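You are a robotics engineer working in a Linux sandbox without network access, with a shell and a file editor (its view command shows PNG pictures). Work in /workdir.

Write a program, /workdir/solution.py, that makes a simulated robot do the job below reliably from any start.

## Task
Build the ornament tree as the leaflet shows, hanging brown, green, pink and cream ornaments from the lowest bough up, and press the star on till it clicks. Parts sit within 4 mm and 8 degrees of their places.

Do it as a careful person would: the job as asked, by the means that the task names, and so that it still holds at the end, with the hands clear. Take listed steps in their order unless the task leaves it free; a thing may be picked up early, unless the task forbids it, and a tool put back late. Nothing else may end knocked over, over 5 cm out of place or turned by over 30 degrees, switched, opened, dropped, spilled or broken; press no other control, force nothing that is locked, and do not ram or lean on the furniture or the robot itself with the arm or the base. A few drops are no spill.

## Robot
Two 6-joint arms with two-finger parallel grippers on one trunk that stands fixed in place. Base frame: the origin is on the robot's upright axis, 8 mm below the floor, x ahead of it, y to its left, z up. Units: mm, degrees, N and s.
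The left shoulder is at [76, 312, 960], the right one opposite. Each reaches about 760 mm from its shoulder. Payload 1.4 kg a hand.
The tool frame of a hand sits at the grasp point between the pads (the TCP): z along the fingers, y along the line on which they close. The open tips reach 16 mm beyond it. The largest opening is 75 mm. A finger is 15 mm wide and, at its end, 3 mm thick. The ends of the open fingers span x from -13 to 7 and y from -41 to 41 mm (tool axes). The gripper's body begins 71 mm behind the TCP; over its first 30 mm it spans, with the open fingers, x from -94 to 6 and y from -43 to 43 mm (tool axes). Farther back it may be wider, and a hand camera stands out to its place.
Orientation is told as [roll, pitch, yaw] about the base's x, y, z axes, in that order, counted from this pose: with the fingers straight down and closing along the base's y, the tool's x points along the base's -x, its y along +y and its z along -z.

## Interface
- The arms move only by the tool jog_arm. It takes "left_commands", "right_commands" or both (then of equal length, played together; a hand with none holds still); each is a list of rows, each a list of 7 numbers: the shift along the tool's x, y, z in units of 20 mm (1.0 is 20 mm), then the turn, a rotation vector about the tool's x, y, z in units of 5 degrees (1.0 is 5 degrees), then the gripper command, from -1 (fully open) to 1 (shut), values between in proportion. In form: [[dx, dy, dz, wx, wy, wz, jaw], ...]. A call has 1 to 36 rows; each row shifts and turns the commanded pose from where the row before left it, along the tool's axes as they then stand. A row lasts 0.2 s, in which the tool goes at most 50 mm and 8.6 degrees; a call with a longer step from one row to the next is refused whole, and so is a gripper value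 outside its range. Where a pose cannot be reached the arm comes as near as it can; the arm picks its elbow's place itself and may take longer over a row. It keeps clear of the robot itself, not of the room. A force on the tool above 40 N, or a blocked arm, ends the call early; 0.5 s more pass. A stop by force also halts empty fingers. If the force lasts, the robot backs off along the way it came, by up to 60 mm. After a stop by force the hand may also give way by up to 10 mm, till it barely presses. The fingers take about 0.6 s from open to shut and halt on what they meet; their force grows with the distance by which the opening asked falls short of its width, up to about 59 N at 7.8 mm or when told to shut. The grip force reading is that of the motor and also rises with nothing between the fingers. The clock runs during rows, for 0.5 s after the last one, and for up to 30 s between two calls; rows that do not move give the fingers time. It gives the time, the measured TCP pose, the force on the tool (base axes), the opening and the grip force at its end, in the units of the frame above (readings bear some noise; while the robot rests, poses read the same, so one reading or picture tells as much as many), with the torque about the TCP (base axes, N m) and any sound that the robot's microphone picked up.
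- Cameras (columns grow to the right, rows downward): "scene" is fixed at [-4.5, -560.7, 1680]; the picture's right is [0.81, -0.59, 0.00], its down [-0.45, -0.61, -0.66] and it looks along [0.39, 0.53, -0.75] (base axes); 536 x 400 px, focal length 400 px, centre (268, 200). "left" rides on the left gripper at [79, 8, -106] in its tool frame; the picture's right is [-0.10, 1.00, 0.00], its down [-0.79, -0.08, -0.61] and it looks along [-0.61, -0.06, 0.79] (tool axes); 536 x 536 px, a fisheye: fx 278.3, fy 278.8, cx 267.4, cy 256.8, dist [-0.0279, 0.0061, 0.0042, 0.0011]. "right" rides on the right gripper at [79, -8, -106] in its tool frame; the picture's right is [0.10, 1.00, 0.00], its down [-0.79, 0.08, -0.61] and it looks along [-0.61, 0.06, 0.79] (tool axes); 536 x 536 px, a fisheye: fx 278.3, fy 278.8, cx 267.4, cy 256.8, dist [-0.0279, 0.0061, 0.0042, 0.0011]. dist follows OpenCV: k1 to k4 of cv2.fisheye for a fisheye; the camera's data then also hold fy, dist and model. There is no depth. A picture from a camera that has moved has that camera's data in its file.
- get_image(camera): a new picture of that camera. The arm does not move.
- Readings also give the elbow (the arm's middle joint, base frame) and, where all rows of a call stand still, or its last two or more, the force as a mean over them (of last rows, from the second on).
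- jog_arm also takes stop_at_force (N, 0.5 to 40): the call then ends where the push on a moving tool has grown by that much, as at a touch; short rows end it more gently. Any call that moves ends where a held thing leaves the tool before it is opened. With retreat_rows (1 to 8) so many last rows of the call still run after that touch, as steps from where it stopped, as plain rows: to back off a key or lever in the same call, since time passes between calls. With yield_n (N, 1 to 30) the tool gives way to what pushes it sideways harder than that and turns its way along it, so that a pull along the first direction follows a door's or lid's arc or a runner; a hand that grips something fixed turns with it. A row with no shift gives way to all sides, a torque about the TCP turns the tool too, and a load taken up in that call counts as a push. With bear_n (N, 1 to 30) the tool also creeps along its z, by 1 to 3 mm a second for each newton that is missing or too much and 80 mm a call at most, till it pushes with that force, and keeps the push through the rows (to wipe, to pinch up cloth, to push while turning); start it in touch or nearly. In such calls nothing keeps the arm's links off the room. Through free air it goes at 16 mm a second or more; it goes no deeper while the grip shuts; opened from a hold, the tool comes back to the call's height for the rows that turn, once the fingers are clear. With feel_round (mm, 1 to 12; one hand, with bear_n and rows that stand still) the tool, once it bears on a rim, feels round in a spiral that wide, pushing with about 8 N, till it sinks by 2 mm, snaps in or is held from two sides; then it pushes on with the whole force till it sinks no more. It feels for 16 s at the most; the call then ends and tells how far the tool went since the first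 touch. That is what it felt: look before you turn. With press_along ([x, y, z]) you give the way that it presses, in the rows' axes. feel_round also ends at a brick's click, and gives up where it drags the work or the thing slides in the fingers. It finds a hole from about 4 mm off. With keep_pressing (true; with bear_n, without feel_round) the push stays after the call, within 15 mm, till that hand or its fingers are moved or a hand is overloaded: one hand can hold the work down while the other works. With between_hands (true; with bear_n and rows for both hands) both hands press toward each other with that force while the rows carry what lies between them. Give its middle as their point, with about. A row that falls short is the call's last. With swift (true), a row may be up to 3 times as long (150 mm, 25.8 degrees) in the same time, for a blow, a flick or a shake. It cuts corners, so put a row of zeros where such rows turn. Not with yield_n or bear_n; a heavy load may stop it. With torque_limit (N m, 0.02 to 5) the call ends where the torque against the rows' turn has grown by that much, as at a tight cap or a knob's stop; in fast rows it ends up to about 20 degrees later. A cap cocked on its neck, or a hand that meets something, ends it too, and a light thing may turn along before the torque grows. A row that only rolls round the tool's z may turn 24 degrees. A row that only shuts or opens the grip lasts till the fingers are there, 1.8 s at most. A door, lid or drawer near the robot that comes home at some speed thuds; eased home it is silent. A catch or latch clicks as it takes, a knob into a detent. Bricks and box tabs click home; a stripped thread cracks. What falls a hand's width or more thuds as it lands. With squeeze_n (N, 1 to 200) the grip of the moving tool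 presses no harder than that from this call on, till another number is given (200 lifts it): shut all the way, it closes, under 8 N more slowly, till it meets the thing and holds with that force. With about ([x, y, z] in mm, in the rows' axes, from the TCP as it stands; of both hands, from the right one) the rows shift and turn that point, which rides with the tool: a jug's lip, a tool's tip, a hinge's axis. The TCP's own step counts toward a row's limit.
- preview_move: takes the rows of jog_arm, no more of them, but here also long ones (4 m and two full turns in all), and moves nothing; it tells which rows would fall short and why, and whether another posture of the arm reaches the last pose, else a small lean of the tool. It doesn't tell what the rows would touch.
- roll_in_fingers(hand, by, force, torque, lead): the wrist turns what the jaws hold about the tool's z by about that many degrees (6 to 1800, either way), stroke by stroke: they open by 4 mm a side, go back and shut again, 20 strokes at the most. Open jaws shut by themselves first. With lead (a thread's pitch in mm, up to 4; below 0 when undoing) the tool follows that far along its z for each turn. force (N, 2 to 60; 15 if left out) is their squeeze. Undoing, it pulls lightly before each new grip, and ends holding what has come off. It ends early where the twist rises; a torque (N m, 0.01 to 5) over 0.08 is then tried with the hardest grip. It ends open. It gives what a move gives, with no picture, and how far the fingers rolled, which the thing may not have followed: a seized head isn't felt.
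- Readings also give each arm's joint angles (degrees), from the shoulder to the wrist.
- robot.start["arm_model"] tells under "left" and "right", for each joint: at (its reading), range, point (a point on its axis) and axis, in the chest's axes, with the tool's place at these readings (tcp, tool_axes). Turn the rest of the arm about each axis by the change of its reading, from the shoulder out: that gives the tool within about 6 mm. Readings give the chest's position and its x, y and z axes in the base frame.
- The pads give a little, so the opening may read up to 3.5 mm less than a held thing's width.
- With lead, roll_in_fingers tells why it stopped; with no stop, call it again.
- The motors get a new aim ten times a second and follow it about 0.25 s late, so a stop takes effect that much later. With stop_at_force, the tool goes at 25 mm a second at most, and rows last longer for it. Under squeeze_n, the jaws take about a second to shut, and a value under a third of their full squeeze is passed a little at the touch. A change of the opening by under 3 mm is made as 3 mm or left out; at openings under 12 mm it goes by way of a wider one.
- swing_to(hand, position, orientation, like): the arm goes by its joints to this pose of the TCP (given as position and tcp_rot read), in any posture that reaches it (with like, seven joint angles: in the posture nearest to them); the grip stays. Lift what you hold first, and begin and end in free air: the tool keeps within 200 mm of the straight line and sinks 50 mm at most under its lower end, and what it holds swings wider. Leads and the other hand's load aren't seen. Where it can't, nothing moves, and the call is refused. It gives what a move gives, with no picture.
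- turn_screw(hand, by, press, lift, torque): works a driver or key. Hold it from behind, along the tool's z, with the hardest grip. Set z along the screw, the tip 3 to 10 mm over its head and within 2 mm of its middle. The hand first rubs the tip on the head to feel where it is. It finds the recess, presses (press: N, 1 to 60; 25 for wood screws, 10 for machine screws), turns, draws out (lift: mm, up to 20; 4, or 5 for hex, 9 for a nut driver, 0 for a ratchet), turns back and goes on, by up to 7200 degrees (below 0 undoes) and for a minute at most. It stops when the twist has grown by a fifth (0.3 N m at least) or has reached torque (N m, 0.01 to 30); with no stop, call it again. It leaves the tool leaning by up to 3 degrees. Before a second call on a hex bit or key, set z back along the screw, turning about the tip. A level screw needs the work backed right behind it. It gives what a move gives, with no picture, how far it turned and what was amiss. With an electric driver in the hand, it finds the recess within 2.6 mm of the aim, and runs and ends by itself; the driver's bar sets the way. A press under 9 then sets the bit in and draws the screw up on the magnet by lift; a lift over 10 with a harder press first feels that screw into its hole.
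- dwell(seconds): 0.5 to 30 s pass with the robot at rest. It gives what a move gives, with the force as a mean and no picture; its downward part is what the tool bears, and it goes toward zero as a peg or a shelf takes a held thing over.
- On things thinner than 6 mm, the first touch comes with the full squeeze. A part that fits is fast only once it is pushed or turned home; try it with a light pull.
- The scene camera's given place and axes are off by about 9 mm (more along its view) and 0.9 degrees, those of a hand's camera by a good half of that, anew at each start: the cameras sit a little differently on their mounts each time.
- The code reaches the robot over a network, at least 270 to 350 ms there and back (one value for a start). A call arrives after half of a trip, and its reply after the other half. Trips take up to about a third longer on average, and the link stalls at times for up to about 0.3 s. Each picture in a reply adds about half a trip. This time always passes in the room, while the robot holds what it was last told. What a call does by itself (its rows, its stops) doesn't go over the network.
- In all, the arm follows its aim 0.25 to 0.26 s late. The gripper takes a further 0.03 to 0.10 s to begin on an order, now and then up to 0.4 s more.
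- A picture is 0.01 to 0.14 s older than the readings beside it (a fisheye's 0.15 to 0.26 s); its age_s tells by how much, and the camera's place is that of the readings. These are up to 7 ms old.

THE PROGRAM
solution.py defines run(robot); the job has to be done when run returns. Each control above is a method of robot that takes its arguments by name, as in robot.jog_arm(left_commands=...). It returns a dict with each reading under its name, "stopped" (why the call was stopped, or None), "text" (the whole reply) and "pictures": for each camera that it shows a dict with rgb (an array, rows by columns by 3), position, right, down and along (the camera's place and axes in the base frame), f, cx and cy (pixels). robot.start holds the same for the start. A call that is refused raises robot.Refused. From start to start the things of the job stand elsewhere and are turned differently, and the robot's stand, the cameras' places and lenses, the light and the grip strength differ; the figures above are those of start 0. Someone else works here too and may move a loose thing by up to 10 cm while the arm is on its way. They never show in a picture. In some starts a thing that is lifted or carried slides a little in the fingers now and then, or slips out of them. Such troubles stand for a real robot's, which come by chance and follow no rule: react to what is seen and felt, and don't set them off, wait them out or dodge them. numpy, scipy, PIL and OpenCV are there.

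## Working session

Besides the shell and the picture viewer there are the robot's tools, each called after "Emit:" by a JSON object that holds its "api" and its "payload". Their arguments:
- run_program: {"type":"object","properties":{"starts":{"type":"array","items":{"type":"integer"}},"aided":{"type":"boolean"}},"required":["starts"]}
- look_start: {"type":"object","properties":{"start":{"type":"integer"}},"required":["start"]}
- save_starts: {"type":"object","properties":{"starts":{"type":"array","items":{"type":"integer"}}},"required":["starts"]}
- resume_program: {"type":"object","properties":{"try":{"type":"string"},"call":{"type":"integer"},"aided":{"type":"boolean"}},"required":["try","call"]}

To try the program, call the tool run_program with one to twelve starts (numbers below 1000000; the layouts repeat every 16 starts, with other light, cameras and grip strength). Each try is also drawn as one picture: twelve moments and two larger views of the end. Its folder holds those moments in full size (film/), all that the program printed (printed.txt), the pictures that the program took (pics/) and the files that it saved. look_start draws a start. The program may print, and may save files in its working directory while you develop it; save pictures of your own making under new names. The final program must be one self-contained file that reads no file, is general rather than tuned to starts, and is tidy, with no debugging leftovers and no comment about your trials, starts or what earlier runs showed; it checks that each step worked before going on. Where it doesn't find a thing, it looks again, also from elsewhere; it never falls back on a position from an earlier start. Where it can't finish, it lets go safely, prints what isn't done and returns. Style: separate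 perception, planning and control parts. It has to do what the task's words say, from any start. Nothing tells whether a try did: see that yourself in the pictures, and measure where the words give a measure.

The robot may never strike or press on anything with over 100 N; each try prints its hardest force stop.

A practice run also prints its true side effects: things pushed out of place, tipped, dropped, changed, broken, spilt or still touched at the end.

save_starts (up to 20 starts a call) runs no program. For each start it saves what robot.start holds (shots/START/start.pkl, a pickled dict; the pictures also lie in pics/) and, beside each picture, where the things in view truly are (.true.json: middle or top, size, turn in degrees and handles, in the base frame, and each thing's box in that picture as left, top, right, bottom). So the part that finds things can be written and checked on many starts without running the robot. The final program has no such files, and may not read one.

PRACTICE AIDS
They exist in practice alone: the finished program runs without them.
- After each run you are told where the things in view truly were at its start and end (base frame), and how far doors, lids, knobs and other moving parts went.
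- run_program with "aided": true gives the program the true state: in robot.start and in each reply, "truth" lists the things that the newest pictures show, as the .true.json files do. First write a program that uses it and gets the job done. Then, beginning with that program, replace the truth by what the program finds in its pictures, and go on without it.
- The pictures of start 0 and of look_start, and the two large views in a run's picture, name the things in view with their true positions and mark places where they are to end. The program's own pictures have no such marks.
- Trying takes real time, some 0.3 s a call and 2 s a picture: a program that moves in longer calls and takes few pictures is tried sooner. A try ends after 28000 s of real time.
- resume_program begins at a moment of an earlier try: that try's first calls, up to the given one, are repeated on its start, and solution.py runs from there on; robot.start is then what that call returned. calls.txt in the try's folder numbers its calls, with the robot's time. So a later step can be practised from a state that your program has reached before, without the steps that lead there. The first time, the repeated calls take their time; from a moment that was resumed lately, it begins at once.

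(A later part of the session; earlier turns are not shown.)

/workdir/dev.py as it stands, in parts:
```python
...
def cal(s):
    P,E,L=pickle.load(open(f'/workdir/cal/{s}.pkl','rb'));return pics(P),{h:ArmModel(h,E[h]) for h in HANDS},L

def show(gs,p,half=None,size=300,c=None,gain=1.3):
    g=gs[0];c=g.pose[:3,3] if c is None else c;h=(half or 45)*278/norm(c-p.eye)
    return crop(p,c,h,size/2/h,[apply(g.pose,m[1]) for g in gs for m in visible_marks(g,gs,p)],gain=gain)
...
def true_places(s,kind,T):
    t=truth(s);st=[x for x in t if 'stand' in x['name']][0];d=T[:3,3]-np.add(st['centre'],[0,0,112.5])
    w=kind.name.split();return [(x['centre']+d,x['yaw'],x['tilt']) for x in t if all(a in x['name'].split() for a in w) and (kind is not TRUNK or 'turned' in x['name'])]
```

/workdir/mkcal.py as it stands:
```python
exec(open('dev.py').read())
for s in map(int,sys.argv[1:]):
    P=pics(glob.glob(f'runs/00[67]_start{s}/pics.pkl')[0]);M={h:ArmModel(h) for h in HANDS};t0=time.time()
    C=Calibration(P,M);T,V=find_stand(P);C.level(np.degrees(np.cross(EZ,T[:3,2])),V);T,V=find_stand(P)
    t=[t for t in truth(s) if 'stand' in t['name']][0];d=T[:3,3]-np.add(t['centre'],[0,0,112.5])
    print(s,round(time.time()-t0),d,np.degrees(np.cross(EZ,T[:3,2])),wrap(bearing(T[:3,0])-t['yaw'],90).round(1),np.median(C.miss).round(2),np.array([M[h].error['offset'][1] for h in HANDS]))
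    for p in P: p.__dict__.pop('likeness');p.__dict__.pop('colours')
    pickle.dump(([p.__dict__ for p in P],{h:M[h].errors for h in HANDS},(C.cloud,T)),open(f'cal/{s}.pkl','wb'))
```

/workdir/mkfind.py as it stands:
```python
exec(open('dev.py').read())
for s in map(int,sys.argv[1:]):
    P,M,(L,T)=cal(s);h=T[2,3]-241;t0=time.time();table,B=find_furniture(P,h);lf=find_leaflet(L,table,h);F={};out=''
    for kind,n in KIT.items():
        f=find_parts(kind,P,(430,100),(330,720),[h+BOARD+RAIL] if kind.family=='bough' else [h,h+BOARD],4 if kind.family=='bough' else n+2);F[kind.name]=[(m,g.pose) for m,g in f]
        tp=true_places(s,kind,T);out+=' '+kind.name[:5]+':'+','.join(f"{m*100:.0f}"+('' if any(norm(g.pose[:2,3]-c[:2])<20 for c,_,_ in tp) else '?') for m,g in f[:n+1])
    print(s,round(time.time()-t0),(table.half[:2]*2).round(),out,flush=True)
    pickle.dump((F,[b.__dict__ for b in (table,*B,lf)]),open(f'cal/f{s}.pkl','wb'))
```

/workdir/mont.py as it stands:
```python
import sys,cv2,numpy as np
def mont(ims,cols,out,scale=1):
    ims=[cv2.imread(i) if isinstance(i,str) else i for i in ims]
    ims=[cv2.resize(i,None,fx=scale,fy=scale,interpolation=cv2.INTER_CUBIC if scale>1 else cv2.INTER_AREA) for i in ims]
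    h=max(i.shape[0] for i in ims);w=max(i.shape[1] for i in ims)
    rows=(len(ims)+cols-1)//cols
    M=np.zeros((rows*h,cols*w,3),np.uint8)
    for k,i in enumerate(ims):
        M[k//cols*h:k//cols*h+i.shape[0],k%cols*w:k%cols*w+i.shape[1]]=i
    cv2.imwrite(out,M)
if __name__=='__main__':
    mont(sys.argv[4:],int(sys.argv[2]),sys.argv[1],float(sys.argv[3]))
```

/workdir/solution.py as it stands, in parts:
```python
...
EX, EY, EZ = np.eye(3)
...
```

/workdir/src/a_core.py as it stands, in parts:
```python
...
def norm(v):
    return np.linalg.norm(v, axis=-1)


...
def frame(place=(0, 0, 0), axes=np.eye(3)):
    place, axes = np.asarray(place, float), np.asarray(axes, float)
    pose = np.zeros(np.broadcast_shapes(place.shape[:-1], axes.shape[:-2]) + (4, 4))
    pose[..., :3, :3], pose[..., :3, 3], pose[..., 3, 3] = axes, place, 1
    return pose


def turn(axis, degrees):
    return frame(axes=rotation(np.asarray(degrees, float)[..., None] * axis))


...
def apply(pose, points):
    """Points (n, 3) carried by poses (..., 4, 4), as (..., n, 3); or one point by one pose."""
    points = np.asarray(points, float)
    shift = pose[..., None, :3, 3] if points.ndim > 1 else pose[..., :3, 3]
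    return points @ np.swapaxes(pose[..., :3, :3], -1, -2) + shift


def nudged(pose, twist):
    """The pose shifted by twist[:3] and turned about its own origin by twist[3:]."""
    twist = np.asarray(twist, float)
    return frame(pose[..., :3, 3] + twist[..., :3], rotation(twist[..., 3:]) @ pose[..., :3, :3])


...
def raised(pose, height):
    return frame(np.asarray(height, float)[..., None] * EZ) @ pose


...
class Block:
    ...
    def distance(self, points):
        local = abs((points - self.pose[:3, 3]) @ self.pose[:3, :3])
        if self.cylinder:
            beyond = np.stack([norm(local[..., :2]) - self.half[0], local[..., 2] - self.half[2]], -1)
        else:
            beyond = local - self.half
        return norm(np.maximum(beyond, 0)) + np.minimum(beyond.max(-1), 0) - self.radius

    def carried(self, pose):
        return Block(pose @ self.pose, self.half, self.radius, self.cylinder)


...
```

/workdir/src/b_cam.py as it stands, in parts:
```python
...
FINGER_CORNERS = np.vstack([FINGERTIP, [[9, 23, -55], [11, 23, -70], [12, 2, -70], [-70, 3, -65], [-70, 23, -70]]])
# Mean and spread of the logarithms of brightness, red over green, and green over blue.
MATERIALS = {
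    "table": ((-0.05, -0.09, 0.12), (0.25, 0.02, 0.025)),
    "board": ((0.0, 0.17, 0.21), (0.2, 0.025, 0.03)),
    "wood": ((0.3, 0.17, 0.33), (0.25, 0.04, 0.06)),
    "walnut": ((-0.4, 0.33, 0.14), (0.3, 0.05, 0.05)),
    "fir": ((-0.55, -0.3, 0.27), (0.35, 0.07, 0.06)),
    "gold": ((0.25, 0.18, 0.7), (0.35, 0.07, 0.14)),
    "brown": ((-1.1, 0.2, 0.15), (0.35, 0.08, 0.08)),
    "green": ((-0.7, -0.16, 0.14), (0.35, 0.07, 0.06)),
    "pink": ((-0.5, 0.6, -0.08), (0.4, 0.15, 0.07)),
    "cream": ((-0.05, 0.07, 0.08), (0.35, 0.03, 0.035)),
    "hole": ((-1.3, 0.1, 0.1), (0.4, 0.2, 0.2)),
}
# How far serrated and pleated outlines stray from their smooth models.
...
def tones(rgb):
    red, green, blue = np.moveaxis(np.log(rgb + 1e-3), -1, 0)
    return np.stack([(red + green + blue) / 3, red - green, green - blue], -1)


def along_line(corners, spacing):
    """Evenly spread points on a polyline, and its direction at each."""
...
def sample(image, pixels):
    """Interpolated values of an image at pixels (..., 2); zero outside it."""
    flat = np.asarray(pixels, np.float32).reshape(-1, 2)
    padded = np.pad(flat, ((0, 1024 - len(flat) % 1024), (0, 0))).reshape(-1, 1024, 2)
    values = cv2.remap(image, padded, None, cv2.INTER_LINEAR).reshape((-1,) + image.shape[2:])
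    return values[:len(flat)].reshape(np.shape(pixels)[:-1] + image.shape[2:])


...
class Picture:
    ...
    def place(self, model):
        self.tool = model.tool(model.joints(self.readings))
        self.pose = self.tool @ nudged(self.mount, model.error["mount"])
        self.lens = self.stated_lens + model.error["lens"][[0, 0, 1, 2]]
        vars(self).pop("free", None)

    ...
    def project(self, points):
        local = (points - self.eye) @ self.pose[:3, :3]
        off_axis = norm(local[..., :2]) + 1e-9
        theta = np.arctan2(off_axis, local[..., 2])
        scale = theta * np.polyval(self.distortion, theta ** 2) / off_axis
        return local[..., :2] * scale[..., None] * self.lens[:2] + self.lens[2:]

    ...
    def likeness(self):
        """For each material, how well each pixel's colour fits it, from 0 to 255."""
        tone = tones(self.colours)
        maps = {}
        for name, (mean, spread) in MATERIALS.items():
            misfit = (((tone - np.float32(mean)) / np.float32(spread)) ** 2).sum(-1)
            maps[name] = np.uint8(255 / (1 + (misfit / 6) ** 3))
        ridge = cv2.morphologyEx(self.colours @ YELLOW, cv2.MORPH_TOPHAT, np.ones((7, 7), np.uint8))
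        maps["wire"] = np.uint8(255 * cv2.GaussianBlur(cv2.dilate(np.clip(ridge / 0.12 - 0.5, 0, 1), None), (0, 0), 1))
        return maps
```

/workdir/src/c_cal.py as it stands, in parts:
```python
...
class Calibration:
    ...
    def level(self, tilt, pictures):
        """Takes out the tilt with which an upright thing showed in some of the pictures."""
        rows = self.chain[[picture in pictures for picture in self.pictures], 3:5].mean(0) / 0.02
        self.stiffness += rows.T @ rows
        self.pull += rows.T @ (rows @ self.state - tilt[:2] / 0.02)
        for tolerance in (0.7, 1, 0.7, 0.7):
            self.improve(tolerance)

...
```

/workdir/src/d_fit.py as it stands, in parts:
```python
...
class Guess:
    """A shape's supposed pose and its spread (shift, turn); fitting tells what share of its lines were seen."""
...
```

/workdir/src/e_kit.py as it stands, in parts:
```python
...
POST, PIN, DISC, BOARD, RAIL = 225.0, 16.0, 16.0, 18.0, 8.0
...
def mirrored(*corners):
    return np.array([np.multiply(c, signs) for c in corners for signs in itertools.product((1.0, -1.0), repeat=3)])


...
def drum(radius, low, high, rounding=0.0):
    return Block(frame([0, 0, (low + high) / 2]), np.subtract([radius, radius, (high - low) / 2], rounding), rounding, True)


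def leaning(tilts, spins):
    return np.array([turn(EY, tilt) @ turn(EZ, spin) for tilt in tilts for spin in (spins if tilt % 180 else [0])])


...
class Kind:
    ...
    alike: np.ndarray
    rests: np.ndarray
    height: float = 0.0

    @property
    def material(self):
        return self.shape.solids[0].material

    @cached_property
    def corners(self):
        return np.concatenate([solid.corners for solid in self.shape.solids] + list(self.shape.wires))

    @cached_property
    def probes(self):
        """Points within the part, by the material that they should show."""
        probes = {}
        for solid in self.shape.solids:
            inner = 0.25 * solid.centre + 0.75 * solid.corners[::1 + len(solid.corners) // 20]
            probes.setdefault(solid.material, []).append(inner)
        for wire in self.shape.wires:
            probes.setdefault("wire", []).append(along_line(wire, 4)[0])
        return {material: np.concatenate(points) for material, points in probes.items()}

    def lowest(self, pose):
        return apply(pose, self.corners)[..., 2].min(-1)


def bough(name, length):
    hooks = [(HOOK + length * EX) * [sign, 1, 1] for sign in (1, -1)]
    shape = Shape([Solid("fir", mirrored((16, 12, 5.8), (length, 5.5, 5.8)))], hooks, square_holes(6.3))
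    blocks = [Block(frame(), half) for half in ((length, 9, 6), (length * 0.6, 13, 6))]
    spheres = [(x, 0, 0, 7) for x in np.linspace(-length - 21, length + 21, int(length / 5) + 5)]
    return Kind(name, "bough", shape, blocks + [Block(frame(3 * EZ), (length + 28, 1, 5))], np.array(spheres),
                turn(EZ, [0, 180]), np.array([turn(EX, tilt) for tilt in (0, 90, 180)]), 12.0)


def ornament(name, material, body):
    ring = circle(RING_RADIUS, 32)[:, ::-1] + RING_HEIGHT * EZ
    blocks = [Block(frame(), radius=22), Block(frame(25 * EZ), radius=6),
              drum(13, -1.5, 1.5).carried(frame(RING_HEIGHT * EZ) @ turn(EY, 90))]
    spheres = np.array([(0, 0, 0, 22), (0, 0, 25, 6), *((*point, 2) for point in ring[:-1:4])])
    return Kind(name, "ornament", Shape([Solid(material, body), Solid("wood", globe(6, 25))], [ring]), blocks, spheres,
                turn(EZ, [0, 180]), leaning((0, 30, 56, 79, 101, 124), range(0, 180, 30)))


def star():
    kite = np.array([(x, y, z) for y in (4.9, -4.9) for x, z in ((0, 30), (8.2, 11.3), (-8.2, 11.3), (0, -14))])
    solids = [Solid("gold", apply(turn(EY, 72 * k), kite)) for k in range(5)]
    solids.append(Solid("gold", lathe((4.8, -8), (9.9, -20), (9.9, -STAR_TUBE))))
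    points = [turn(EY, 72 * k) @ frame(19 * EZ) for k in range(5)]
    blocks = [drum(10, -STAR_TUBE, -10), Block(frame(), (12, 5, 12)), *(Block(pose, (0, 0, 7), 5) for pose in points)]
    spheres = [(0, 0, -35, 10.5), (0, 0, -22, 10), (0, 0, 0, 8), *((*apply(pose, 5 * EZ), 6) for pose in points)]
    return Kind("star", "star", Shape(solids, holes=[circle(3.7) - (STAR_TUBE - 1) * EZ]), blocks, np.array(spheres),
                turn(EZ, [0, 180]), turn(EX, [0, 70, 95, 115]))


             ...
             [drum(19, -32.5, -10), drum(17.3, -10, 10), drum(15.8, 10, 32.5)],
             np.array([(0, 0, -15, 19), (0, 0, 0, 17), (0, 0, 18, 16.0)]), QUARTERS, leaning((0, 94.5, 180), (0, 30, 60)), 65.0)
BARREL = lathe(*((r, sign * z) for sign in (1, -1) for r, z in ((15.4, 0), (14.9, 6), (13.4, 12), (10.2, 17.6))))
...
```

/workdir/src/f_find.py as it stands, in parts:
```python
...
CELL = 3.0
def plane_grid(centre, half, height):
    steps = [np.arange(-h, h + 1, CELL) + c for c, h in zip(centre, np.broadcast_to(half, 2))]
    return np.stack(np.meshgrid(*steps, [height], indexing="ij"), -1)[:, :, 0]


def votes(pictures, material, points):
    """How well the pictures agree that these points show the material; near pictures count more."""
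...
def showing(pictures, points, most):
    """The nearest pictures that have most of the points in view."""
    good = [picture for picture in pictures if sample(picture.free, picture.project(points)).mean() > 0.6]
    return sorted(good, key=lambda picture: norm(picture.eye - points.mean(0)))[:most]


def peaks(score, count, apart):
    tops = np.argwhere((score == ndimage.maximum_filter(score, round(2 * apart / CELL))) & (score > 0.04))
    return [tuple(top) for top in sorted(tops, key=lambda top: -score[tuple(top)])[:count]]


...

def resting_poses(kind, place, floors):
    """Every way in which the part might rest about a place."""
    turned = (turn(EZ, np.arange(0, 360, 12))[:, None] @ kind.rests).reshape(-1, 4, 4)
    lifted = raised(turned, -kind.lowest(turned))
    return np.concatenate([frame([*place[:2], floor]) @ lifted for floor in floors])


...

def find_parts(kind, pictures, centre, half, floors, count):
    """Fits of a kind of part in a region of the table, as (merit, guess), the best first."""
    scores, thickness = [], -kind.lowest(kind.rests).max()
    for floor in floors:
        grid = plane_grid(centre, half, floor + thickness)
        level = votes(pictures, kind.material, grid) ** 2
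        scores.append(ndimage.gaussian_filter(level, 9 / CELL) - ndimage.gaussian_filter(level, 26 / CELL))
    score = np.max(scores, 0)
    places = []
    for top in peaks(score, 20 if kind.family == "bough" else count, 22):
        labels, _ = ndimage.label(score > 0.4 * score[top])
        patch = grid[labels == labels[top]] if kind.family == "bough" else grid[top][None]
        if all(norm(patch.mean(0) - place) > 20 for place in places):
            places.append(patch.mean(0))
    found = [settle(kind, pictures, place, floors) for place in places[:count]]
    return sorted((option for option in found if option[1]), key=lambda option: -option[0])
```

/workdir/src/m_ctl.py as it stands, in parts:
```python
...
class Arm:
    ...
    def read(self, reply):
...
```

View /workdir/v/a.png

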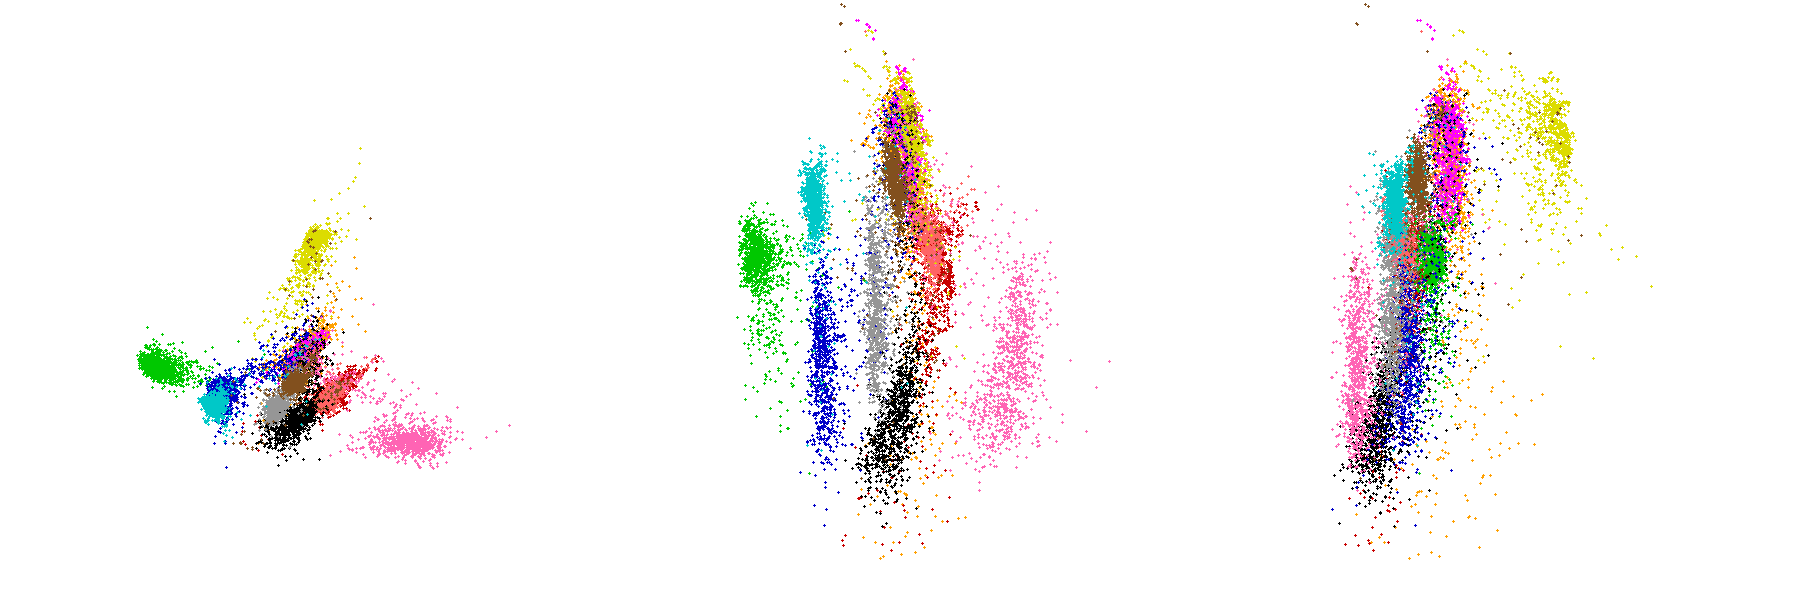

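```bash
cd /workdir; python3 - <<'E'
s=open('src/b_cam.py').read()
i=s.index('MATERIALS = {');j=s.index('}',i)
s=s[:i]+'''MATERIALS = {
    "table": ((0.0, -0.085, 0.115), (0.24, 0.02, 0.025)),
    "board": ((0.05, 0.11, 0.17), (0.22, 0.02, 0.022)),
    "wood": ((0.25, 0.14, 0.265), (0.32, 0.03, 0.035)),
    "walnut": ((-0.3, 0.215, 0.145), (0.32, 0.035, 0.03)),
    "fir": ((-0.5, -0.21, 0.2), (0.35, 0.04, 0.04)),
    "gold": ((0.25, 0.15, 0.49), (0.35, 0.04, 0.07)),
    "brown": ((-1.08, 0.115, 0.08), (0.27, 0.04, 0.035)),
    "green": ((-0.8, -0.07, 0.135), (0.28, 0.03, 0.035)),
    "pink": ((-0.7, 0.4, 0.02), (0.38, 0.06, 0.035)),
    "cream": ((-0.45, 0.06, 0.105), (0.35, 0.022, 0.025)),
    "hole": ((-1.4, 0.05, 0.15), (0.4, 0.15, 0.15)),
'''+s[j:]
i=s.index('        maps = {}');j=s.index('        ridge =')
s=s[:i]+'''        misfits = {name: ((tone - np.float32(mean)) ** 2) @ np.float32(spread) ** -2
                   for name, (mean, spread) in MATERIALS.items()}
        least = np.min([misfit for name, misfit in misfits.items() if name != "hole"], 0)
        maps = {name: np.uint8(255 * np.exp(-np.maximum(misfit - least, 0) / 4 - (misfit / 14) ** 2))
                for name, misfit in misfits.items()}
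'''+s[j:]
open('src/b_cam.py','w').write(s)
s=open('src/c_cal.py').read().replace('rows @ self.state - tilt[:2] / 0.02','rows @ self.state - 1.2 * tilt[:2] / 0.02')
open('src/c_cal.py','w').write(s)
E
cat > par.sh <<'E'
#!/bin/bash
# par.sh script : runs it on layouts 0..15 in two processes
timeout ${2:-560} python3 $1 0 1 2 3 4 5 6 7 > o1 2>&1 & timeout ${2:-560} python3 $1 8 9 10 11 12 13 14 15 > o2 2>&1; wait; cat o1 o2
E
chmod +x par.sh; ./par.sh mkcal.py 200;  ./par.sh mkfind.py 360
```

```text
0 11 [-4.31  6.82 -2.1 ] [-0.    0.09  0.  ] 0.2 0.2 [-0.46  0.42]
1 10 [-0.1   2.23 -3.7 ] [-0.05  0.06  0.  ] 2.9 0.22 [-0.16  0.15]
2 10 [-1.9  -6.88 -4.01] [-0.03  0.04  0.  ] -7.7 0.19 [0.12 0.14]
3 10 [-0.68  0.64 -2.49] [-0.06  0.03  0.  ] -2.7 0.22 [-0.05 -0.3 ]
4 10 [-1.17  0.3  -0.48] [-0.   -0.03  0.  ] 0.8 0.17 [0.09 0.08]
5 11 [5.07 5.71 0.22] [-0.11  0.07  0.  ] -0.1 0.2 [-0.21 -0.18]
6 10 [ 5.45 -1.    0.81] [-0.05  0.    0.  ] 2.4 0.19 [-0.23 -0.  ]
7 10 [ 0.83  2.77 -4.96] [ 0.06  0.1  -0.  ] -7.8 0.18 [-0.09  0.  ]
8 10 [0.57 0.64 0.48] [-0.09  0.12  0.  ] -3.5 0.2 [-0.17 -0.26]
9 10 [10.35  1.61 -2.63] [-0.04  0.11  0.  ] -0.5 0.21 [-0.19  0.02]
10 10 [-11.98  -4.74  -1.41] [-0.03  0.02  0.  ] -2.2 0.2 [-0.27  0.31]
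11 10 [-0.09  0.79  0.46] [-0.03  0.25  0.  ] 2.8 0.22 [0.12 0.44]
12 10 [ 4.95 -1.14 -5.27] [ 0.05  0.12 -0.  ] -22.2 0.2 [0.05 0.38]
13 10 [-4.24 -0.58  0.27] [-0.03  0.11  0.  ] 2.1 0.19 [-0.39  0.05]
14 10 [-2.08  1.83 -1.47] [ 0.02  0.12 -0.  ] 0.6 0.18 [ 0.1  -0.09]
15 10 [-2.86  2.28 -2.17] [-0.04  0.08  0.  ] -3.4 0.19 [0.03 0.29]
0 29 [ 797. 1207.]  bead:90,52,37,14? trunk:86,21? star:28? longe:55,37? long :68,44? short:71,44? short:59,45? brown:65,54,3? green:54?,52,8? pink :50,50,9? cream:54,47?,9?
1 29 [ 802. 1208.]  bead:88,87,86,20? trunk:18?,15? star:72? longe:44,29? long :50,30? short:62,29? short:62,39? brown:80,44,30? green:68,51,4? pink :55,49 cream:58,54?,6?
2 29 [ 794. 1202.]  bead:88,85,85,19? trunk:80,21? star:69? longe:53,34? long :49,43? short:54,41? short:54,42? brown:58,58,36? green:64?,49,5? pink :49,47,6? cream:50?,47,17?
3 27 [ 798. 1208.]  bead:91,90,89,12? trunk:21?,19 star:28? longe:47,34? long :52,32? short:74,37? short:79,42? brown:68,62,10? green:58,57,5? pink :62,54 cream:64,56?,16?
4 27 [ 794. 1194.]  bead:88,87,85,24? trunk:13?,10? star:41? longe:58,33? long :44,40? short:51,35? short:51,41? brown:76,58,3? green:49,42?,7? pink :53,41,6? cream:48,47?,5?
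5 27 [ 793. 1207.]  bead:88,85,82,13? trunk:34,16? star:21? longe:54,34? long :59,35? short:68,37? short:56,41? brown:50,39,7? green:55,51,5? pink :53,51,8? cream:57,55?,7?
6 27 [ 790. 1198.]  bead:86,86,85,10? trunk:71,28? star:40?,1? longe:72,41? long :69,43? short:57,41? short:57,39? brown:49,46,4? green:55,8?,3? pink :61,49,6? cream:56,54?,6?
7 29 [ 798. 1203.]  bead:81,75,69,11? trunk:91,16? star:20? longe:51,34? long :59,35? short:63,34? short:57,38? brown:62,49,9? green:53,51,15? pink :47,46,10? cream:50?,50,15?
8 28 [ 793. 1204.]  bead:90,87,77,18? trunk:20?,10? star:66? longe:69,45? long :67,43? short:62,43? short:50,45? brown:49,44,4? green:54,47,12? pink :57,57,10? cream:56?,54,13?
9 28 [ 795. 1196.]  bead:89,88,86,36? trunk:51,13? star:73?,1? longe:55,15? long :51,34? short:56,31? short:77,38? brown:57,51,4? green:60,55,19? pink :48,48 cream:48?,40,14?
10 30 [ 798. 1204.]  bead:89,88,88,35? trunk:85,17? star:54? longe:62,39? long :61,43? short:65,39? short:45?,44 brown:54,53,20? green:66,49,6? pink :47,45,6? cream:53,48?,9?
11 28 [ 793. 1206.]  bead:86,83,81,8? trunk:90,15? star:25? longe:59,33? long :61,34? short:63,35? short:71,37? brown:55,45,9? green:63,55,3? pink :48,47 cream:52?,50,11?
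12 29 [ 797. 1205.]  bead:84,82,80,21? trunk:28,20? star:78? longe:56,34? long :44,36? short:63,36? short:67,36? brown:54,44,11? green:55,46,8? pink :47,43,8? cream:53,51?,11?
13 28 [ 796. 1204.]  bead:87,83,81,12? trunk:85,21? star:65? longe:50,35? long :54,39? short:59,36? short:52,41? brown:80,49,36? green:57,54,6? pink :50,50,8? cream:54?,53,10?
14 28 [ 799. 1208.]  bead:81,81,79,12? trunk:91,17? star:69? longe:49,36? long :59,36? short:69,37? short:59,42? brown:58,40,17? green:59,56,7? pink :52,45,10? cream:57,55?,8?
15 27 [ 793. 1207.]  bead:82,81,79,19? trunk:17?,16? star:23? longe:39,13? long :40?,19? short:71,36? short:55,41? brown:48,42,12? green:44,39,8? pink :49,42,9? cream:51,49?,8?
```

```bash
cd /workdir; python3 - <<'E'
s=open('src/e_kit.py').read()
i=s.index('    @cached_property\n    def probes');j=s.index('    def lowest')
s=s[:i]+'''    @cached_property
    def probes(self):
        """Points within the part, by the material that they should show, and points just outside it."""
        random, inside = np.random.default_rng(0), {}
        points = random.uniform(self.corners.min(0) - 8, self.corners.max(0) + 8, (8000, 3))
        depths = [(points @ solid.planes[:, :3].T + solid.planes[:, 3]).max(1) for solid in self.shape.solids]
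        for material in dict.fromkeys(solid.material for solid in self.shape.solids):
            depth = np.min([d for d, solid in zip(depths, self.shape.solids) if solid.material == material], 0)
            inside[material] = spread_out(points[(depth < -1.5) & (depth > -6)], 60 if material == self.material else 10)
        if self.shape.wires:
            inside["wire"] = np.concatenate([along_line(wire, 4)[0] for wire in self.shape.wires])
        return inside, spread_out(points[abs(np.min(depths, 0) - 4) < 1.5], 90)

'''+s[j:]
s=s.replace('''def leaning''','''def spread_out(points, count):
    chosen, away = [], norm(points)
    for _ in range(count):
        chosen.append(points[away.argmax()])
        away = np.minimum(away, norm(points - chosen[-1])) if len(chosen) > 1 else norm(points - chosen[0])
    return np.array(chosen)


def leaning''')
open('src/e_kit.py','w').write(s)
s=open('src/f_find.py').read()
i=s.index('def resting_poses');j=s.index('def find_parts')
s=s[:i]+'''class ColourSpace:
    """The pictures' votes for a part's materials in the space round a place."""

    def __init__(self, kind, pictures, place, floors):
        size = norm(kind.corners).max()
        heights = np.arange(min(floors) - 6, max(floors) + min(2 * size, 82), CELL)
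        grid = plane_grid(place[:2], size + 15, 0)[:, :, None] + heights[:, None] * EZ
        self.kind, self.origin = kind, grid[0, 0, 0]
        self.votes = {material: votes(pictures, material, grid) for material in kind.probes[0]}

    def mean(self, material, poses, points):
        cells = np.moveaxis((apply(poses, points) - self.origin) / CELL, -1, 0)
        return ndimage.map_coordinates(self.votes[material], cells, order=1).mean(-1)

    def match(self, poses):
        inside, outside = self.kind.probes
        main, *others = (self.mean(material, poses, points) for material, points in inside.items())
        return np.maximum(main - 0.7 * self.mean(self.kind.material, poses, outside), 0) * (1 + sum(others))


def likely_poses(space, place, floors, count):
    """A few distinct poses whose colours match, bred from random ways of resting."""
    kind, random = space.kind, np.random.default_rng(0)
    rests = raised(kind.rests, -kind.lowest(kind.rests))
    places = np.column_stack([random.normal(place[:2], 7, (3000, 2)), random.choice(floors, 3000)])
    poses = frame(places) @ turn(EZ, random.uniform(0, 360, 3000)) @ random.choice(rests, 3000)

    def distinct(poses, count):
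        match, chosen = space.match(poses), []
        for _ in range(count):
            chosen.append(poses[match.argmax()])
            match[np.einsum("aij,bij->ab", poses[:, :3, :3], (chosen[-1] @ kind.alike)[:, :3, :3]).max(1) > 2.85] = -1
        return np.array(chosen)

    poses = distinct(poses, 16)
    for step in (4, 3, 2, 1.5, 1):
        twists = random.normal(0, step, (16, 40, 6)) * [1, 1, 0.5, 1, 1, 2] * (np.arange(40) > 0)[:, None]
        brood = nudged(poses[:, None], twists)
        poses = brood[np.arange(16), space.match(brood).argmax(1)]
    return distinct(poses, count)


def settle(kind, pictures, place, floors):
    """The best fit of a part that rests near a place, with its merit."""
    views = showing(pictures, place + mirrored((15, 15, 10)), 6)
    best = (0.0, None)
    space = views and ColourSpace(kind, views, place, floors)
    for pose in likely_poses(space, place, floors, 3) if views else ():
        guess = Guess(kind.shape, pose, (5, 5, 4, 8, 8, 12))
        fit([guess], views[:4], 5)
        merit = np.mean([guess.support, *guess.seen.values()]) * min(space.match(guess.pose) / 0.5, 1) ** 0.5
        best = max(best, (merit, guess), key=lambda option: option[0])
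        if best[0] < 0.15:
            break
    return best


'''+s[j:]
open('src/f_find.py','w').write(s)
E
sed -i 's/<20 for/<27 for/' mkfind.py; ./par.sh mkfind.py 560
```

```text
0 28 [ 797. 1207.]  bead:94,94,94,10? trunk:87,24? star:69? longe:85,62? long :86,64? short:89,63? short:78,68? brown:79,65,7? green:71,62,24? pink :61,56,17? cream:62,54?,19?
1 27 [ 802. 1208.]  bead:94,93,91 trunk:83,21? star:80? longe:70,53? long :69,55? short:78,54? short:85,59? brown:88,55,36? green:75,65,14? pink :66,59 cream:67,63?,24?
2 27 [ 794. 1202.]  bead:53,51,50,10? trunk:46,26? star:77? longe:81,59? long :77,64? short:77,67? short:75,60? brown:68,67,47? green:62,58,11? pink :62,58,13? cream:60?,60,32?
3 26 [ 798. 1208.]  bead:96,95,93,12? trunk:77,29? star:80? longe:80,61? long :85,59? short:88,58? short:90,62? brown:80,72,24? green:73,66,12? pink :73,70 cream:73,64?,14?
4 26 [ 794. 1194.]  bead:86,35,30,18? trunk:19?,14? star:63? longe:81,57? long :71,61? short:77,61? short:74,58? brown:85,68,6? green:64,54,8? pink :70,55,15? cream:62,61?,17?
5 28 [ 793. 1207.]  bead:91,88,87,12? trunk:62,22? star:54? longe:71,58? long :79,58? short:88,57? short:75,62? brown:68,55,40? green:67,66,13? pink :67,62,19? cream:74,68?,14?
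6 27 [ 790. 1198.]  bead:92,90,86,12? trunk:70,24? star:46?,1? longe:89,64? long :85,51? short:76,58? short:76,63? brown:75,63,7? green:65,55,6? pink :72,62,22? cream:63,62?,21?
7 28 [ 798. 1203.]  bead:90,81,80,18? trunk:95,16? star:41? longe:79,53? long :86,61? short:85,59? short:81,65? brown:71,68,36? green:71,66,20? pink :66,64,19? cream:64,64?,27?
8 27 [ 793. 1204.]  bead:92,84,48,10? trunk:25?,24? star:69? longe:87,64? long :85,64? short:82,61? short:75,67? brown:73,58,8? green:64,60,14? pink :71,66,23? cream:68?,66,21?
9 27 [ 795. 1196.]  bead:95,94,94,17? trunk:71,17? star:80?,5? longe:78,54? long :76,60? short:80,39? short:91,50? brown:67,65,6? green:69,54,27? pink :59,58 cream:55?,55,23?
10 27 [ 798. 1204.]  bead:93,93,92,19? trunk:89,25? star:67? longe:82,60? long :82,62? short:87,61? short:70,67? brown:68,55,33? green:69,62,10? pink :60,57,14? cream:66,58?,21?
11 27 [ 793. 1206.]  bead:90,90,89,7? trunk:94,17? star:69? longe:77,57? long :79,56? short:85,49? short:86,60? brown:70,60,48? green:73,72,2? pink :64,62 cream:63,60?,24?
12 28 [ 797. 1205.]  bead:88,88,86,13? trunk:92,25? star:83? longe:81,61? long :78,57? short:83,59? short:87,50? brown:69,61,30? green:65,60,16? pink :62,54,15? cream:69,58?,19?
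13 29 [ 796. 1204.]  bead:94,92,91 trunk:91,26? star:59? longe:85,61? long :85,63? short:87,58? short:79,65? brown:89,66,51? green:68,46,9? pink :68,65,16? cream:66?,65,23?
14 28 [ 799. 1208.]  bead:90,88,86,4? trunk:39,22? star:72? longe:83,65? long :87,60? short:91,61? short:82,54? brown:68,53,32? green:73,72,13? pink :66,62,19? cream:69,64?,23?
15 27 [ 793. 1207.]  bead:87,84,42,10? trunk:39,19? star:55? longe:80,65? long :86,63? short:89,62? short:82,64? brown:69,58,32? green:63,51,18? pink :64,62,17? cream:66,62?,20?
```

```bash
cd /workdir; cat > t3.py <<'E'
exec(open('dev.py').read())
ims=[]
K={k.name.split()[0]:k for k in KIT}
for a in sys.argv[1:]:
    s,n,i=a.split(',');kind=K[n];P,M,(L,T)=cal(s);F,B=pickle.load(open(f'cal/f{s}.pkl','rb'));pose=F[kind.name][int(i)][1]
    c=true_places(s,kind,T)[0][0] if kind is TRUNK else pose[:3,3]
    for p in showing(P,c+mirrored((15,15,10)),3): ims.append(show([Guess(kind.shape,pose)],p,60,200,c=c,gain=1))
mont(ims,9,'v/a.png')
E
timeout 200 python3 t3.py 5,star,0 6,star,0 7,star,0 13,star,0 15,star,0 4,star,0 2,trunk,0 4,trunk,0 8,trunk,0 15,trunk,0 2,bead,0 4,bead,2
```

```text
(no output)
```

View /workdir/v/a.png

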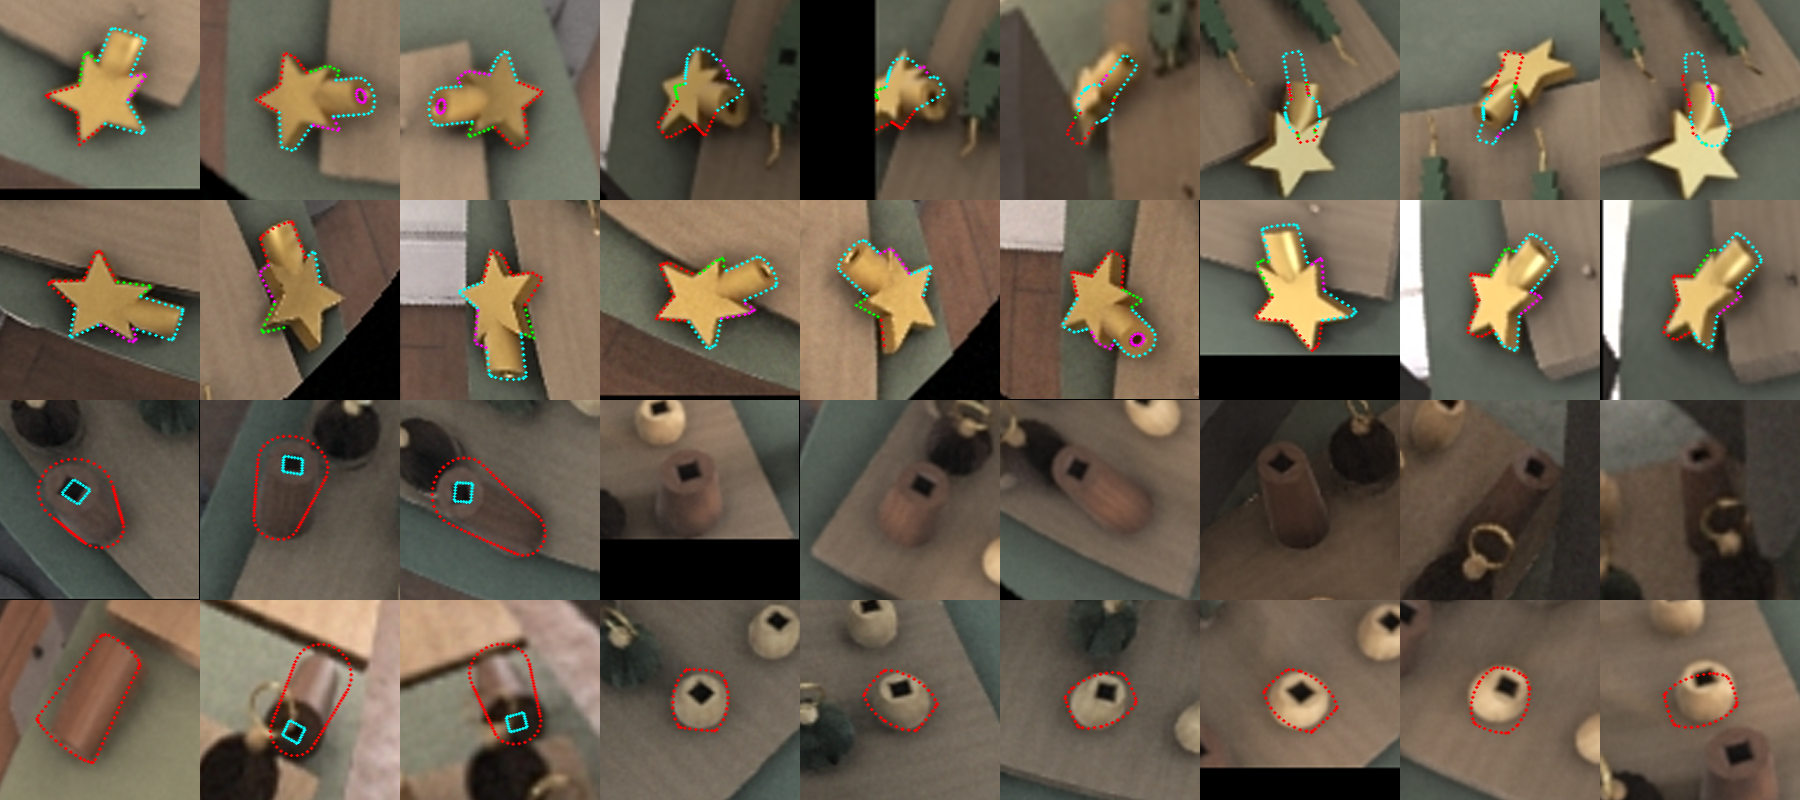

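```bash
cd /workdir; cat > t2.py <<'E'
exec(open('dev.py').read())
for s in (2,4,8,9,15,5,3):
    P,M,(L,T)=cal(s);c=true_places(s,TRUNK,T)[0][0]
    print(s,*[np.median(tones(sample(p.colours,p.project(c+mirrored((5,5,5))))),0) for p in showing(P,c+mirrored((15,15,10)),6)])
for s,d in((7,[-20,-20,-15]),(6,[-8,0,0]),(2,[0,0,0])):
    P,M,(L,T)=cal(s);F,B=pickle.load(open(f'cal/f{s}.pkl','rb'));c=F['star'][0][1][:3,3]+d
    if s==7:
        p=showing(P,c+mirrored((15,15,10)),6)[0];g=plane_grid(c[:2],60,T[2,3]-228);v=ndimage.gaussian_filter(sample(p.colours,p.project(g))[...,1],3);c=g[np.unravel_index(v.argmax(),v.shape)]
    print(s,*[np.median(tones(sample(p.colours,p.project(c+mirrored((4,4,2))))),0) for p in showing(P,c+mirrored((15,15,10)),7)])
E
timeout 200 python3 t2.py
```

```text
2 [-0.37  0.2   0.14] [-0.34  0.22  0.15] [-0.45  0.23  0.18] [-0.64  0.2   0.14] [-0.45  0.26  0.19] [-0.46  0.23  0.19]
4 [-0.19  0.25  0.18] [-0.05  0.25  0.17] [-0.07  0.3   0.21] [-0.09  0.31  0.22] [-0.68  0.21  0.13] [-0.05  0.3   0.22]
8 [-0.64  0.22  0.16] [-0.6   0.2   0.16] [-0.72  0.21  0.15] [-0.73  0.23  0.15]
9 [-0.41  0.19  0.12] [-0.3   0.25  0.17] [-0.57  0.21  0.15] [-0.54  0.21  0.16]
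15 [-0.22  0.2   0.14] [-0.1   0.18  0.15] [-0.33  0.16  0.14]
5 [-0.24  0.22  0.16] [-0.46  0.18  0.1 ] [-0.5   0.15  0.08]
3 [-0.1   0.21  0.13] [-0.12  0.2   0.13] [-0.16  0.2   0.13] [-0.2   0.16  0.1 ] [-0.36  0.16  0.1 ]
7 [0.69 0.01 0.27] [0.41 0.1  0.42] [0.69 0.01 0.28] [0.56 0.07 0.35] [0.31 0.12 0.49] [0.38 0.11 0.49] [0.5  0.09 0.44]
6 [0.53 0.15 0.48] [0.51 0.14 0.45] [0.14 0.14 0.38] [0.2  0.15 0.37]
2 [0.47 0.15 0.52] [0.48 0.14 0.5 ] [0.41 0.15 0.51] [0.22 0.16 0.47] [0.3  0.14 0.43]
```

```bash
cd /workdir; python3 - <<'E'
s=open('src/b_cam.py').read()
i=s.index('# Mean and spread');j=s.index('}',i)
s=s[:i]+'''# Spread and usual values of the logarithms of brightness, red over green, and green over blue.
MATERIALS = {
    "table": ((0.24, 0.02, 0.025), (0.0, -0.085, 0.115)),
    "board": ((0.22, 0.02, 0.022), (0.05, 0.11, 0.17)),
    "wood": ((0.3, 0.03, 0.033), (0.25, 0.14, 0.265), (-0.2, 0.18, 0.3), (0.7, 0.08, 0.22)),
    "walnut": ((0.27, 0.03, 0.027), (-0.25, 0.2, 0.135), (-0.15, 0.27, 0.19), (-0.7, 0.22, 0.15), (-0.4, 0.16, 0.1)),
    "fir": ((0.35, 0.04, 0.04), (-0.5, -0.21, 0.2)),
    "gold": ((0.25, 0.035, 0.06), (0.3, 0.15, 0.5), (-0.15, 0.15, 0.45), (0.55, 0.07, 0.38), (0.75, 0.0, 0.27)),
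    "brown": ((0.27, 0.04, 0.035), (-1.08, 0.115, 0.08)),
    "green": ((0.28, 0.03, 0.035), (-0.8, -0.07, 0.135)),
    "pink": ((0.38, 0.06, 0.035), (-0.7, 0.4, 0.02)),
    "cream": ((0.35, 0.022, 0.025), (-0.45, 0.06, 0.105)),
    "hole": ((0.4, 0.15, 0.15), (-1.4, 0.05, 0.15)),
'''+s[j:]
s=s.replace('''        misfits = {name: ((tone - np.float32(mean)) ** 2) @ np.float32(spread) ** -2
                   for name, (mean, spread) in MATERIALS.items()}''','''        misfits = {name: np.min([(tone - np.float32(mean)) ** 2 @ np.float32(spread) ** -2 for mean in means], 0)
                   for name, (spread, *means) in MATERIALS.items()}''')
open('src/b_cam.py','w').write(s)
s=open('src/e_kit.py').read()
s=s.replace('''    return np.array([turn(EY, tilt) @ turn(EZ, spin) for tilt in tilts for spin in (spins if tilt % 180 else [0])])''','''    return turn(EY, tilts)[:, None] @ turn(EZ, spins)''')
s=s.replace('np.array([turn(EX, tilt) for tilt in (0, 90, 180)])','leaning((0, 90, 180), [90])').replace('turn(EX, [0, 70, 95, 115]))','leaning((55, 75, 95, 115), (55, 75, 90, 90, 105, 125)))').replace('(0, 30, 60)','range(0, 90, 10)').replace('leaning((0, 30, 56, 79, 101, 124), range(0, 180, 30))','leaning((0, 35, 70, 101, 124), range(0, 180, 15))')
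open('src/e_kit.py','w').write(s)
s=open('src/f_find.py').read()
i=s.index('def likely_poses')
s=s[:i]+'''def likely_poses(space, rests, place, floors):
    """A few distinct poses whose colours match, bred from random ones that rest in the given way."""
    kind, random, count = space.kind, np.random.default_rng(0), 700
    places = np.column_stack([random.normal(place[:2], 6, (count, 2)), random.choice(floors, count)])
    poses = frame(places) @ turn(EZ, random.uniform(0, 360, count)) @ random.choice(raised(rests, -kind.lowest(rests)), count)

    def distinct(poses, count):
        match, chosen = space.match(poses), []
        for _ in range(count):
            chosen.append(poses[match.argmax()])
            match[np.einsum("aij,bij->ab", poses[:, :3, :3], (chosen[-1] @ kind.alike)[:, :3, :3]).max(1) > 2.8] -= 9
        return np.array(chosen)

    poses = distinct(poses, 6)
    for step in (4, 3, 2, 1.5, 1):
        twists = random.normal(0, step, (6, 40, 6)) * [1, 1, 0.5, 0.7, 0.7, 2] * (np.arange(40) > 0)[:, None]
        brood = nudged(poses[:, None], twists)
        poses = brood[np.arange(6), space.match(brood).argmax(1)]
    return distinct(poses, 2)


def settle(kind, pictures, place, floors):
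    """The best fit of a part that rests near a place, with its merit."""
    best, views = (0.0, None), showing(pictures, place + mirrored((15, 15, 10)), 6)
    if not views:
        return best
    space = ColourSpace(kind, views, place, floors)
    poses = np.concatenate([likely_poses(space, rests, place, floors) for rests in kind.rests])
    match = space.match(poses)
    for k in np.argsort(-match)[:np.count_nonzero(match > max(0.55 * match.max(), 0.08))]:
        guess = Guess(kind.shape, poses[k], (5, 5, 4, 8, 8, 12))
        fit([guess], views[:4], 5)
        merit = np.mean([guess.support, *guess.seen.values()]) * min(space.match(guess.pose) / 0.4, 1) ** 0.5
        best = max(best, (merit, guess), key=lambda option: option[0])
        if not 0.12 < best[0] < 0.85:
            break
    return best


def find_parts(kind, pictures, centre, half, floors, taken, count):
    """Fits of a kind of part in a region of the table, away from the blocks taken: (merit, guess), the best first."""
    scores, thickness = [], -kind.lowest(kind.rests).max()
    for floor in floors:
        grid = plane_grid(centre, half, floor + thickness)
        level = votes(pictures, kind.material, grid) ** 2 * np.all([block.distance(grid) > 0 for block in taken], 0)
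        scores.append(ndimage.gaussian_filter(level, 9 / CELL) - ndimage.gaussian_filter(level, 26 / CELL))
    score = np.max(scores, 0)
    places = []
    for top in peaks(score, 20 if kind.family == "bough" else count, 22):
        labels, _ = ndimage.label(score > 0.4 * score[top])
        patch = grid[(labels == labels[top]) & (norm(grid - grid[top]) < (200 if kind.family == "bough" else 30))]
        if all(norm(patch.mean(0) - place) > 20 for place in places):
            places.append(patch.mean(0))
    found = [settle(kind, pictures, place, floors) for place in places[:count]]
    return sorted((option for option in found if option[1]), key=lambda option: -option[0])


'''
open('src/f_find.py','w').write(s)
s=open('mkfind.py').read().replace("[h,h+BOARD],","[h,h+BOARD],[drum(92,-250,0).carried(T)],")
open('mkfind.py','w').write(s)
E
./par.sh mkfind.py 560
```

```text
0 40 [ 797. 1207.]  bead:95,93,93,27? trunk:88,23? star:72?,22? longe:86,59? long :86,64? short:89,62? short:78,69? brown:78,65,9? green:70,67,24? pink :61,56,11? cream:63,55?,22?
1 42 [ 802. 1208.]  bead:92,91,89,19? trunk:82,22? star:82?,20? longe:70,52? long :69,55? short:78,55? short:85,60? brown:88,54,39? green:75,65,18? pink :66,59 cream:67,62?,27?
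2 44 [ 794. 1202.]  bead:96,96,94,23? trunk:87,25? star:78?,21? longe:81,58? long :76,55? short:77,67? short:76,63? brown:70,50?,50 green:72,57,20? pink :61,59,11? cream:61?,53,34?
3 41 [ 798. 1208.]  bead:96,95,95,10? trunk:86,27? star:82?,22? longe:80,45? long :84,61? short:89,58? short:91,62? brown:79,72,5? green:72,71,18? pink :73,70 cream:72,63?,25?
4 43 [ 793. 1194.]  bead:90,89,85,22? trunk:75,26? star:64?,37? longe:81,58? long :71,61? short:77,60? short:75,64? brown:85,66,9? green:64,54,6? pink :69,56,16? cream:62,60?,22?
5 40 [ 793. 1207.]  bead:92,89,87,11? trunk:73,27? star:61? longe:76,58? long :79,58? short:88,56? short:76,66? brown:68,54,6? green:68,66,17? pink :66,64,17? cream:72,68?,24?
6 41 [ 790. 1198.]  bead:91,91,90,5? trunk:59,31? star:53?,34? longe:88,63? long :86,70? short:76,58? short:77,60? brown:74,55,8? green:65,61,6? pink :73,62,17? cream:63?,63,24?
7 43 [ 798. 1203.]  bead:93,91,87,39? trunk:93,25? star:63? longe:79,60? long :86,57? short:85,59? short:81,51? brown:72,68,45? green:70,67,24? pink :65,64,19? cream:64?,64,32?
8 42 [ 793. 1204.]  bead:94,94,89,15? trunk:73,26? star:73?,30? longe:87,63? long :86,60? short:83,64? short:75,67? brown:73,60,11? green:63,51,17? pink :70,67,21? cream:68?,66,25?
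9 37 [ 794. 1196.]  bead:94,93,93,28? trunk:71,23? star:82?,26? longe:78,55? long :77,55? short:79,57? short:91,64? brown:66,64,7? green:68,68,10? pink :62,55 cream:55?,54,24?
10 42 [ 798. 1204.]  bead:93,91,91,40? trunk:89,24? star:70?,21? longe:82,61? long :83,61? short:87,58? short:71,66? brown:67,65,10? green:72,64,18? pink :61,60,10? cream:64,59?,25?
11 38 [ 793. 1206.]  bead:94,93,93,6? trunk:95,11? star:75?,12? longe:78,60? long :81,56? short:84,53? short:86,60? brown:69,61,55? green:73,73,4? pink :64,62 cream:65,62?,28?
12 42 [ 797. 1205.]  bead:89,89,87,22? trunk:93,20? star:84? longe:81,61? long :78,57? short:85,59? short:87,52? brown:67,60,27? green:65,60,18? pink :61,54,19? cream:69,57?,22?
13 37 [ 796. 1204.]  bead:93,92,91,3? trunk:92,23? star:66?,9? longe:84,62? long :86,63? short:87,59? short:78,66? brown:88,58,52? green:68,54,11? pink :66,65,20? cream:65?,65,25?
14 41 [ 799. 1208.]  bead:94,91,90,10? trunk:81,26? star:80?,11? longe:84,58? long :88,61? short:91,61? short:83,64? brown:63,62?,55 green:75,72,18? pink :66,61,21? cream:70,64?,24?
15 41 [ 793. 1207.]  bead:95,89,85,18? trunk:57,22? star:56? longe:80,65? long :87,60? short:90,64? short:82,64? brown:68,58,38? green:63,53,19? pink :64,52,18? cream:65,59?,22?
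```

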